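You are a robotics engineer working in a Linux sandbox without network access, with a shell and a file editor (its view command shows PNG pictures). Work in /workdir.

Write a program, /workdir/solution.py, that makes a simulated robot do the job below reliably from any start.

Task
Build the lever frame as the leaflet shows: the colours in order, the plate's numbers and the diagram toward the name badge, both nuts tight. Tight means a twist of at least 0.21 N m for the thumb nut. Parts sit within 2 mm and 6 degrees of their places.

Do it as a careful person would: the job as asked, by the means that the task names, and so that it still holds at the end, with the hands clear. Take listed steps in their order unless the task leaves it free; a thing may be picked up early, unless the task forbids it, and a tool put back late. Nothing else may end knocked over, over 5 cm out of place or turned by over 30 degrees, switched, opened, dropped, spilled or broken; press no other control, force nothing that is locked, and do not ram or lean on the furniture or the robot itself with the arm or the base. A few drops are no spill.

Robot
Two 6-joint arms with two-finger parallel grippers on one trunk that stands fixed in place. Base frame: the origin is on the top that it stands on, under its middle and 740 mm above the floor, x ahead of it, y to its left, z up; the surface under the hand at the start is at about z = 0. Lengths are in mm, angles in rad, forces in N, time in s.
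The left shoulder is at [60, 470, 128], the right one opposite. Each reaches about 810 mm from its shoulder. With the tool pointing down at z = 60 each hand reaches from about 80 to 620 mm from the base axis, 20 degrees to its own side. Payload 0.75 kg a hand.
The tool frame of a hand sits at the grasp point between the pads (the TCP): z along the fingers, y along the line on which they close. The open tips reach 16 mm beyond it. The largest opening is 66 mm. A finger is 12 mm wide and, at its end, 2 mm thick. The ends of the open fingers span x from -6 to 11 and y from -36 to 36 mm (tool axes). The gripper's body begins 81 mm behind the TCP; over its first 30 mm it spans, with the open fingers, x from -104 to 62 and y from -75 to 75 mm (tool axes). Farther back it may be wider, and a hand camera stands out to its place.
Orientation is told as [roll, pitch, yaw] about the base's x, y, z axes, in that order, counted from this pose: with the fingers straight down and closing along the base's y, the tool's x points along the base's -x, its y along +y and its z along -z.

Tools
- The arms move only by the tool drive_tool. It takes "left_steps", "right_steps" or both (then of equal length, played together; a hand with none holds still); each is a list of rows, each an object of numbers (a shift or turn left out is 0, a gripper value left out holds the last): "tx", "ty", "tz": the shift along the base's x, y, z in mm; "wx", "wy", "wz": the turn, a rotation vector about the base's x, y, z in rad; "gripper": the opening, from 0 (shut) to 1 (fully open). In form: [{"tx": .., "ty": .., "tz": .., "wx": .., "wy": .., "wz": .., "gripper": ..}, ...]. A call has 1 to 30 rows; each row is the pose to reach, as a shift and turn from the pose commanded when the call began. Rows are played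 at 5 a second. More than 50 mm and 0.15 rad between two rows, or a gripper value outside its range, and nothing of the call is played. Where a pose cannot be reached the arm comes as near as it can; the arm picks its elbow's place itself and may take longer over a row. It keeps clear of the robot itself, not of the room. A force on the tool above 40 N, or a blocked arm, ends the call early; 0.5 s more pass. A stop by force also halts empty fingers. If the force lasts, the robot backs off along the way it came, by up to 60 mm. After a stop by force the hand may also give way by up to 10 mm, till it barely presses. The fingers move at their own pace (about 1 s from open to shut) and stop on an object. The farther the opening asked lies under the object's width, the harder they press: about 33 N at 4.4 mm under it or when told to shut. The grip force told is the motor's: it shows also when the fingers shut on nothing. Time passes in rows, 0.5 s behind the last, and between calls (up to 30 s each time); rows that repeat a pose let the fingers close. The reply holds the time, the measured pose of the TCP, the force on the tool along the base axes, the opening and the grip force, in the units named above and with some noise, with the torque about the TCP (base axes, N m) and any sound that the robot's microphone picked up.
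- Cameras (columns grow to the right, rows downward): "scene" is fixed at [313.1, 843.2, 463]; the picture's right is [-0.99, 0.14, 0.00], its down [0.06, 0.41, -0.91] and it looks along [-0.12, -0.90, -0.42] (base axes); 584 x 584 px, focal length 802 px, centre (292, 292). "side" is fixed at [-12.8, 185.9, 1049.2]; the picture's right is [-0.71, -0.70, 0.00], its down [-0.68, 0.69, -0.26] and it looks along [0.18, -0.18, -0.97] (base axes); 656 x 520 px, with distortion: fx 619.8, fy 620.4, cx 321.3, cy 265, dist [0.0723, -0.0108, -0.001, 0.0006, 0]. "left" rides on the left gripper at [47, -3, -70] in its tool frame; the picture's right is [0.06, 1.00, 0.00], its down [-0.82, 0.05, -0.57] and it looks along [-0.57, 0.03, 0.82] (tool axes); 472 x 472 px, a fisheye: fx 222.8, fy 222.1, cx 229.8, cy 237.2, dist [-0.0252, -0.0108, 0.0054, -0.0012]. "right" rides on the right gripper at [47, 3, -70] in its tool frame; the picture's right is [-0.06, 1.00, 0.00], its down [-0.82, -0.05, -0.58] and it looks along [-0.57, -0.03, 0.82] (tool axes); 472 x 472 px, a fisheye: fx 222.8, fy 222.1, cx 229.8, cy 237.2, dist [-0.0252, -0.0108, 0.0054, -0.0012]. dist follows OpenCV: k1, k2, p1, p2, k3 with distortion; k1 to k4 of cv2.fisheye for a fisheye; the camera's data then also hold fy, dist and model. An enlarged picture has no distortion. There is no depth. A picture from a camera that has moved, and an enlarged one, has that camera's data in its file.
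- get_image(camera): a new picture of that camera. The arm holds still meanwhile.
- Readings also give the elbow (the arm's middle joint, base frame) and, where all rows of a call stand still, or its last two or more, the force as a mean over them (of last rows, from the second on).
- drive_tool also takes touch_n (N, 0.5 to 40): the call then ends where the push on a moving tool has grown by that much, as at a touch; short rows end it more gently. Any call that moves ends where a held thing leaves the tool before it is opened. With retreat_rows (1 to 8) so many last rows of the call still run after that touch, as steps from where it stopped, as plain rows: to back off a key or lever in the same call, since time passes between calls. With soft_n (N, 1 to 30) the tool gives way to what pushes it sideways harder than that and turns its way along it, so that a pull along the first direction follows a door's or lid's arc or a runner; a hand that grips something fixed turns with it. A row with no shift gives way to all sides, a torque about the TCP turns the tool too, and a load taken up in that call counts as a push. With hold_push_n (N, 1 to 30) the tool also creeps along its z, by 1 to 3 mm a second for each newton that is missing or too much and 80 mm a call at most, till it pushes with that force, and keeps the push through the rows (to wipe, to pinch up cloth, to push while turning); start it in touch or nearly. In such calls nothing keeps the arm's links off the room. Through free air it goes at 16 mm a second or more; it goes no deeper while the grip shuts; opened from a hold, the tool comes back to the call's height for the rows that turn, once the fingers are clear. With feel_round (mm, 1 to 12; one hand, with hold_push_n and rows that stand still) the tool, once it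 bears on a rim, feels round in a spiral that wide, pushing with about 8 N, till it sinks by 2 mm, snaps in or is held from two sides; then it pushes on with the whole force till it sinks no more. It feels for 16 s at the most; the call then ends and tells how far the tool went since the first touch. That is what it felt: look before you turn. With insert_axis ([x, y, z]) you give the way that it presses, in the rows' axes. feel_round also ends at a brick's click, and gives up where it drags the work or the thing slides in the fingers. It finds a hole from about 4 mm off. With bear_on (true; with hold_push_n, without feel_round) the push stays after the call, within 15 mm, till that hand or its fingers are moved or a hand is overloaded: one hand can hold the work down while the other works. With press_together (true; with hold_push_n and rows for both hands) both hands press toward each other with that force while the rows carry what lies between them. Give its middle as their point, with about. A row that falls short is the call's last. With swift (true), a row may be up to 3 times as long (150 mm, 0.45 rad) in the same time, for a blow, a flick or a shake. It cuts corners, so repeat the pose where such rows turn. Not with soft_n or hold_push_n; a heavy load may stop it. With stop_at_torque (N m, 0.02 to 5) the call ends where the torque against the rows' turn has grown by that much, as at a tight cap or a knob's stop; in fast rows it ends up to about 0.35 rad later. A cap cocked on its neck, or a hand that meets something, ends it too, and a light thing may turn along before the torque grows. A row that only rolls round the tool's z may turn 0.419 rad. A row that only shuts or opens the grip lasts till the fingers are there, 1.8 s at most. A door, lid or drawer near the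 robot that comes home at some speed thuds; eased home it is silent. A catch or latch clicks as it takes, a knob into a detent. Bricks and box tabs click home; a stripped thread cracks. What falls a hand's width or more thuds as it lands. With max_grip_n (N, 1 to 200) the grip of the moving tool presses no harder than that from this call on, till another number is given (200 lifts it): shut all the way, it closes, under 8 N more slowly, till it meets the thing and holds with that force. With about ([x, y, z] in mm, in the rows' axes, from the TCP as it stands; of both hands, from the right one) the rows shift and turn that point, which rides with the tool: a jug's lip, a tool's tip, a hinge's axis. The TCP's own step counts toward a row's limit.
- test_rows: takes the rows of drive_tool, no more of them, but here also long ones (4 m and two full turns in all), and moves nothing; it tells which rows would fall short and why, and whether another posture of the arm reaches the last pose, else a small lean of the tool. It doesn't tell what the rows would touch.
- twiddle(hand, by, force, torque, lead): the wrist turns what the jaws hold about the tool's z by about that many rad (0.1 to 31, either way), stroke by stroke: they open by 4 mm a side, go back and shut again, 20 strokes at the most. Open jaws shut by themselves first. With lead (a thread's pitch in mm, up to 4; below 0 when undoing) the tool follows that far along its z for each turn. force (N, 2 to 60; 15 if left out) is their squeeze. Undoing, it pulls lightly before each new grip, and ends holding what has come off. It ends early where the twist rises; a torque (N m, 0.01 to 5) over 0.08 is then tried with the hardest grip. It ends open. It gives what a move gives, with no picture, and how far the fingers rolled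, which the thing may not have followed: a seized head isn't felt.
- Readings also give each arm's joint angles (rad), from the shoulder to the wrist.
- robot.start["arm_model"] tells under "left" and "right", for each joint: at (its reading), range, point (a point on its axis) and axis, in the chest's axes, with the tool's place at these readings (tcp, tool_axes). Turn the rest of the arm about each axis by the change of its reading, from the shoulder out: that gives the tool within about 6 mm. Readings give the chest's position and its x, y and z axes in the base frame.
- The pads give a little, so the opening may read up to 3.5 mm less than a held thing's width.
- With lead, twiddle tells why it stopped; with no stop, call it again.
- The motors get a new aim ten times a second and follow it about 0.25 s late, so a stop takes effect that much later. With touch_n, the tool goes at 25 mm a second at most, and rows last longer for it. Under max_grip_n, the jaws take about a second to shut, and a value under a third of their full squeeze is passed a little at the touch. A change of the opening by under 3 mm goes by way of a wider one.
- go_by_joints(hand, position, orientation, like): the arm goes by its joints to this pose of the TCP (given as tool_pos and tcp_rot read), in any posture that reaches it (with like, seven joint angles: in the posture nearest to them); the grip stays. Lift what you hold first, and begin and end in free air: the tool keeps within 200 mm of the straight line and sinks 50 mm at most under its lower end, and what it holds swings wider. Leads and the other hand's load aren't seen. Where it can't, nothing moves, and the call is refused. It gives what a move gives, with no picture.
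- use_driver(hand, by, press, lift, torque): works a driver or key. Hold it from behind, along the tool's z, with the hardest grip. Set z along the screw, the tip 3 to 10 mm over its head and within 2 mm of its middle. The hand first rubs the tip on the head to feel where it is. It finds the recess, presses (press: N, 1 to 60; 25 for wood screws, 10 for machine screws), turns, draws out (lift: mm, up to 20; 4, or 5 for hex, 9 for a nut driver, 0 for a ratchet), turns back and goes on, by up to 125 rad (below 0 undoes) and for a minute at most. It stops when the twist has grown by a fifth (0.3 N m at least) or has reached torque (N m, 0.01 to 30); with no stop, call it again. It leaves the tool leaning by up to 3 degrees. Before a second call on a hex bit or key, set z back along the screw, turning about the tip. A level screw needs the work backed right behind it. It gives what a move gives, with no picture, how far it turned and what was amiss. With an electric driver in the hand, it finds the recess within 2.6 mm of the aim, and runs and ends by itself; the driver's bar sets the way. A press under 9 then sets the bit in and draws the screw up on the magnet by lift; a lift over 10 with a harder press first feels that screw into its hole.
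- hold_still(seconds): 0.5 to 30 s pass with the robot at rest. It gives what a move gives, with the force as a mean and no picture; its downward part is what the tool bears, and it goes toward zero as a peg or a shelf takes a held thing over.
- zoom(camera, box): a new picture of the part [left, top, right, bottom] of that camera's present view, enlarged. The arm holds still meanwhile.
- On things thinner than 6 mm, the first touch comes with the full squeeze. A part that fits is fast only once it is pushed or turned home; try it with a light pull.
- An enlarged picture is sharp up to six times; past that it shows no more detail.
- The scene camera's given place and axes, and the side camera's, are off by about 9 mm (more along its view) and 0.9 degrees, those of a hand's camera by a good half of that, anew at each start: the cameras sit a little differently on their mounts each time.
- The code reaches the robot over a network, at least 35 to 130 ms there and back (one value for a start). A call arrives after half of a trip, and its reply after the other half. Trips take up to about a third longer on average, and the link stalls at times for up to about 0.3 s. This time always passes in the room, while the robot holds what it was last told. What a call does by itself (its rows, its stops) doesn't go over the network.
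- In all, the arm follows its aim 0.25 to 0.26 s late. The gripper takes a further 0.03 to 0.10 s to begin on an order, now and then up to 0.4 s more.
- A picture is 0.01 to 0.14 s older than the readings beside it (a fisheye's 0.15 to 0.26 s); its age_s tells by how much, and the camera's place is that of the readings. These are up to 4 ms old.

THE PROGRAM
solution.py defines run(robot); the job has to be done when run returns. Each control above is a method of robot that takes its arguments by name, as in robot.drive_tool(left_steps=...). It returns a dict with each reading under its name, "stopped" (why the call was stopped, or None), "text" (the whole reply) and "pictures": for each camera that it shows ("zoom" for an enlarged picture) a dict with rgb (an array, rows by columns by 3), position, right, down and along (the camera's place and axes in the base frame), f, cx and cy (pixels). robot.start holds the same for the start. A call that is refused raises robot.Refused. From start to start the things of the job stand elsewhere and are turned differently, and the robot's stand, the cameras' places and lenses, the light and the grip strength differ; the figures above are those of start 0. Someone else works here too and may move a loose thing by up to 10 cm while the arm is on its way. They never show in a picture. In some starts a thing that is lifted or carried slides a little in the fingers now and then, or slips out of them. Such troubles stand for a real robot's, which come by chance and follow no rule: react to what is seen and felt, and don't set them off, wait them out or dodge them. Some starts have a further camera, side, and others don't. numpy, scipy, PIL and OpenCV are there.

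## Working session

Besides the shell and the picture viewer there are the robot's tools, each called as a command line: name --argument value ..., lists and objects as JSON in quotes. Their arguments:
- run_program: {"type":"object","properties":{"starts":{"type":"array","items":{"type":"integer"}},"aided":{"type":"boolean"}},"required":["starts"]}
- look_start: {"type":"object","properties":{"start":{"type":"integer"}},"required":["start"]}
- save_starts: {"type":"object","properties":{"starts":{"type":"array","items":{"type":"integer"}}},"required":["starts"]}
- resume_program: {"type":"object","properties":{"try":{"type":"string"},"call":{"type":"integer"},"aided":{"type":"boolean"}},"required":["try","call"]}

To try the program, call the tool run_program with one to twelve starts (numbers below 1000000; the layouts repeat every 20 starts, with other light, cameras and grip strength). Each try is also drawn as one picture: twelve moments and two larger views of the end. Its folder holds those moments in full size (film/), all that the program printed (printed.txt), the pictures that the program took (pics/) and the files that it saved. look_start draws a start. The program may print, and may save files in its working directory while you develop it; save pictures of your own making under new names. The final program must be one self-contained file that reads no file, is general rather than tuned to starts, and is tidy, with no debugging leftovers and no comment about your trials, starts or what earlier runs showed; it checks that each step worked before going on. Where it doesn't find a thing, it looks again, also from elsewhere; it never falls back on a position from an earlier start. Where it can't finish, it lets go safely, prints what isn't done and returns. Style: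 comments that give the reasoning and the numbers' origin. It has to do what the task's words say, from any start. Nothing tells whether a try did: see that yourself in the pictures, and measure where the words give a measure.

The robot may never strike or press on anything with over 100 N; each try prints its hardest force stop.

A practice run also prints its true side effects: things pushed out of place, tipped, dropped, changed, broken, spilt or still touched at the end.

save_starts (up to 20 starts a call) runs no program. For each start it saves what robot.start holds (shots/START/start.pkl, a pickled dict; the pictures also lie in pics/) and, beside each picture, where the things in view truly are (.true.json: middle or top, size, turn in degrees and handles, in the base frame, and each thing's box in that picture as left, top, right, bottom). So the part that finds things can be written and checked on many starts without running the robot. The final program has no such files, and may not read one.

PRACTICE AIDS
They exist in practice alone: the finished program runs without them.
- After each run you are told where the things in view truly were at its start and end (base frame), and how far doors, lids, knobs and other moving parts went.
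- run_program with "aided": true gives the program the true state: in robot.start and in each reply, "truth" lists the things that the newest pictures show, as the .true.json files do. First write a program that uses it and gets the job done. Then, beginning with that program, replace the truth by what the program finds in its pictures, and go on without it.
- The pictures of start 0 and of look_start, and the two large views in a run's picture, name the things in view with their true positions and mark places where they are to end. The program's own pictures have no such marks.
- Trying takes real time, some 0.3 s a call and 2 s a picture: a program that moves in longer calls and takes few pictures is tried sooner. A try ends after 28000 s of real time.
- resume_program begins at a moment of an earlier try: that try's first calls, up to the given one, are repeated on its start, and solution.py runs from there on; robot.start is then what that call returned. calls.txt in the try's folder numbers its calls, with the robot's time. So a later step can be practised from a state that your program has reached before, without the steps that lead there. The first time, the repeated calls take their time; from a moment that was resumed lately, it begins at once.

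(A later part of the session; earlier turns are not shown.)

View /workdir/runs/042_start82/film.png

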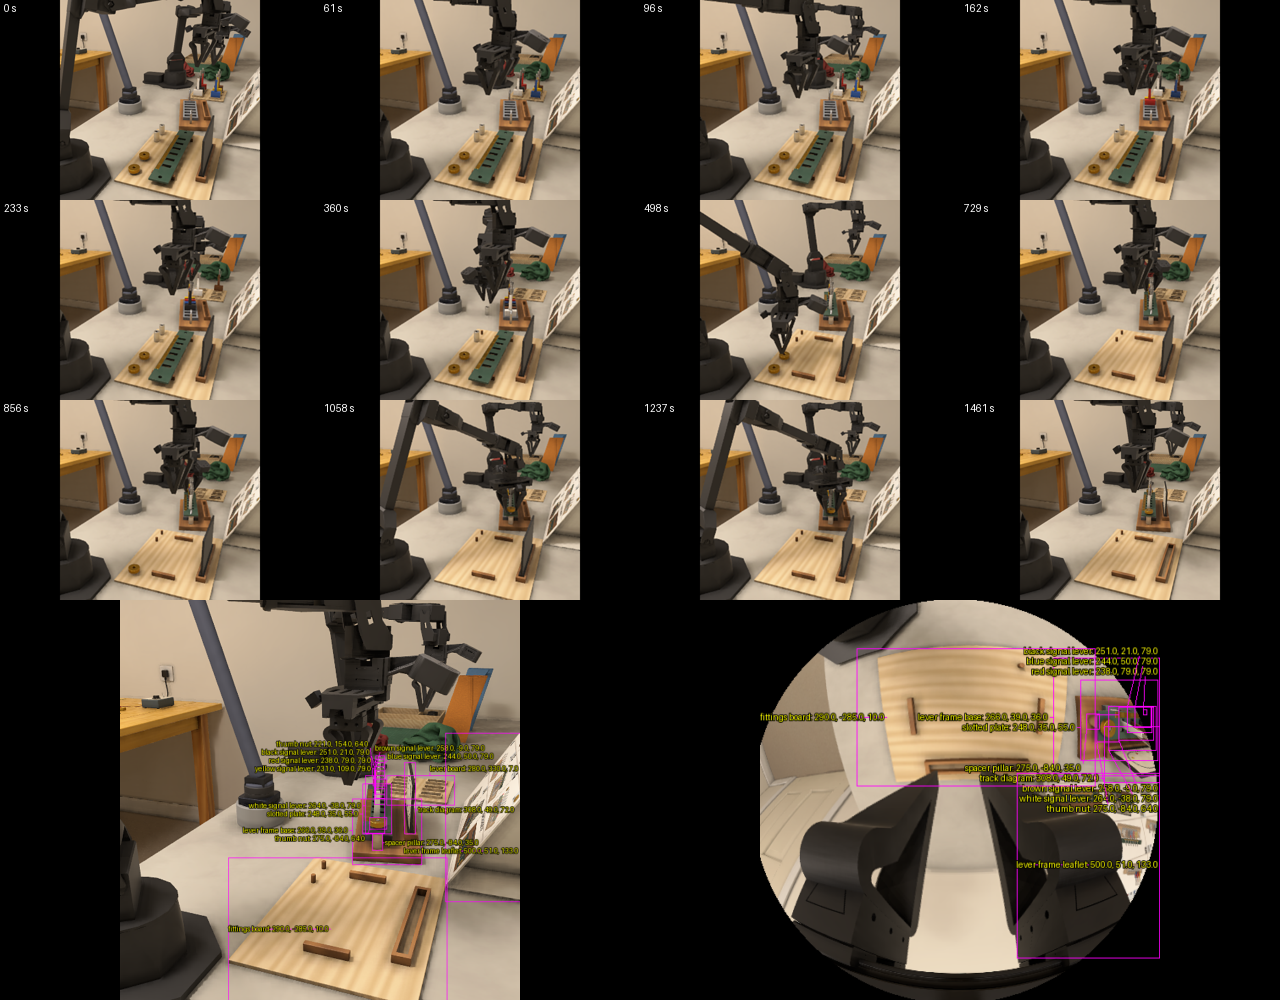

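View /workdir/runs/042_start77/film.png

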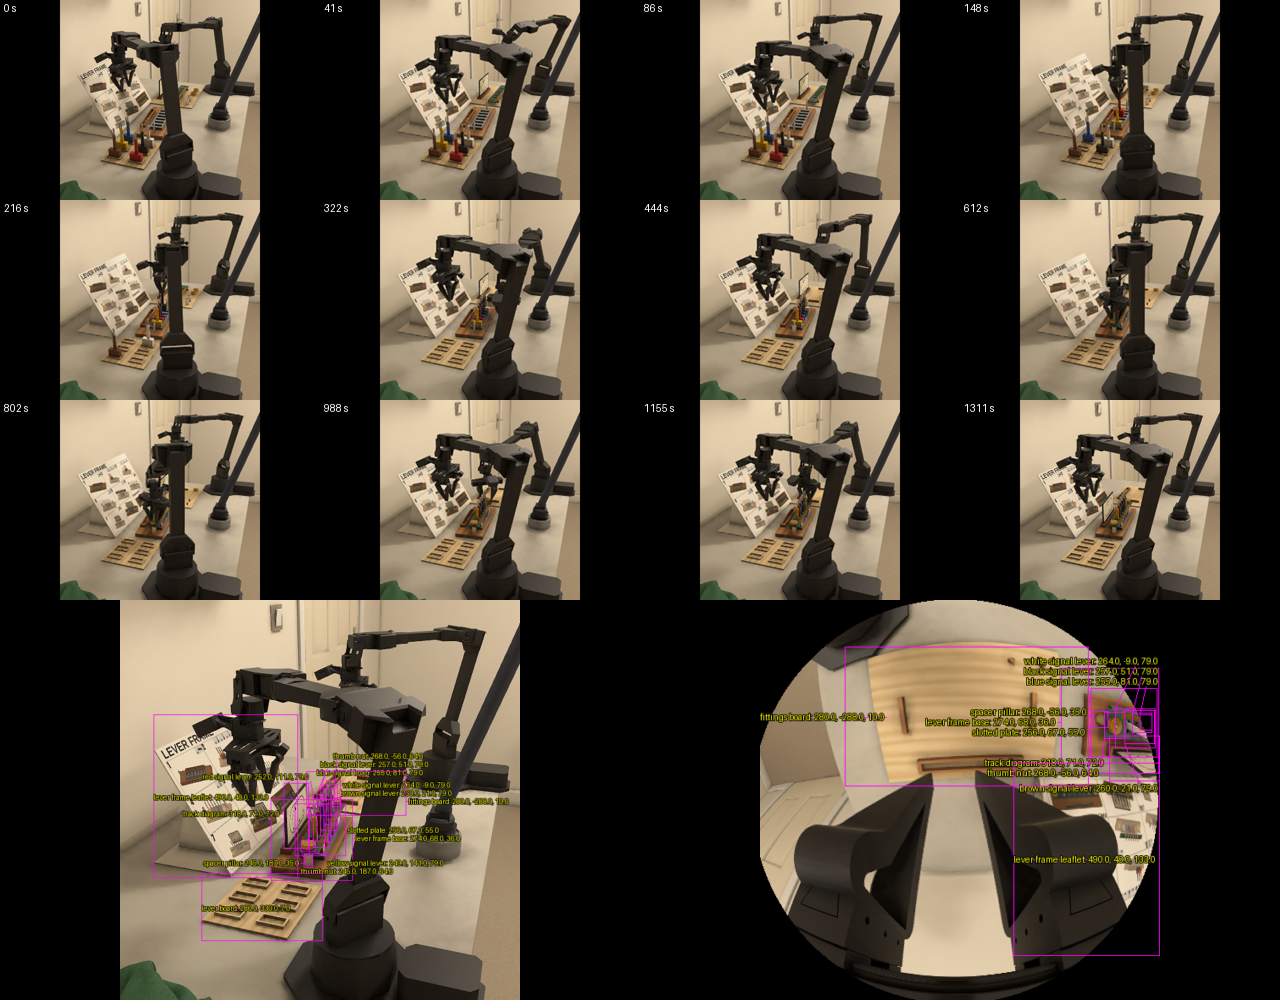

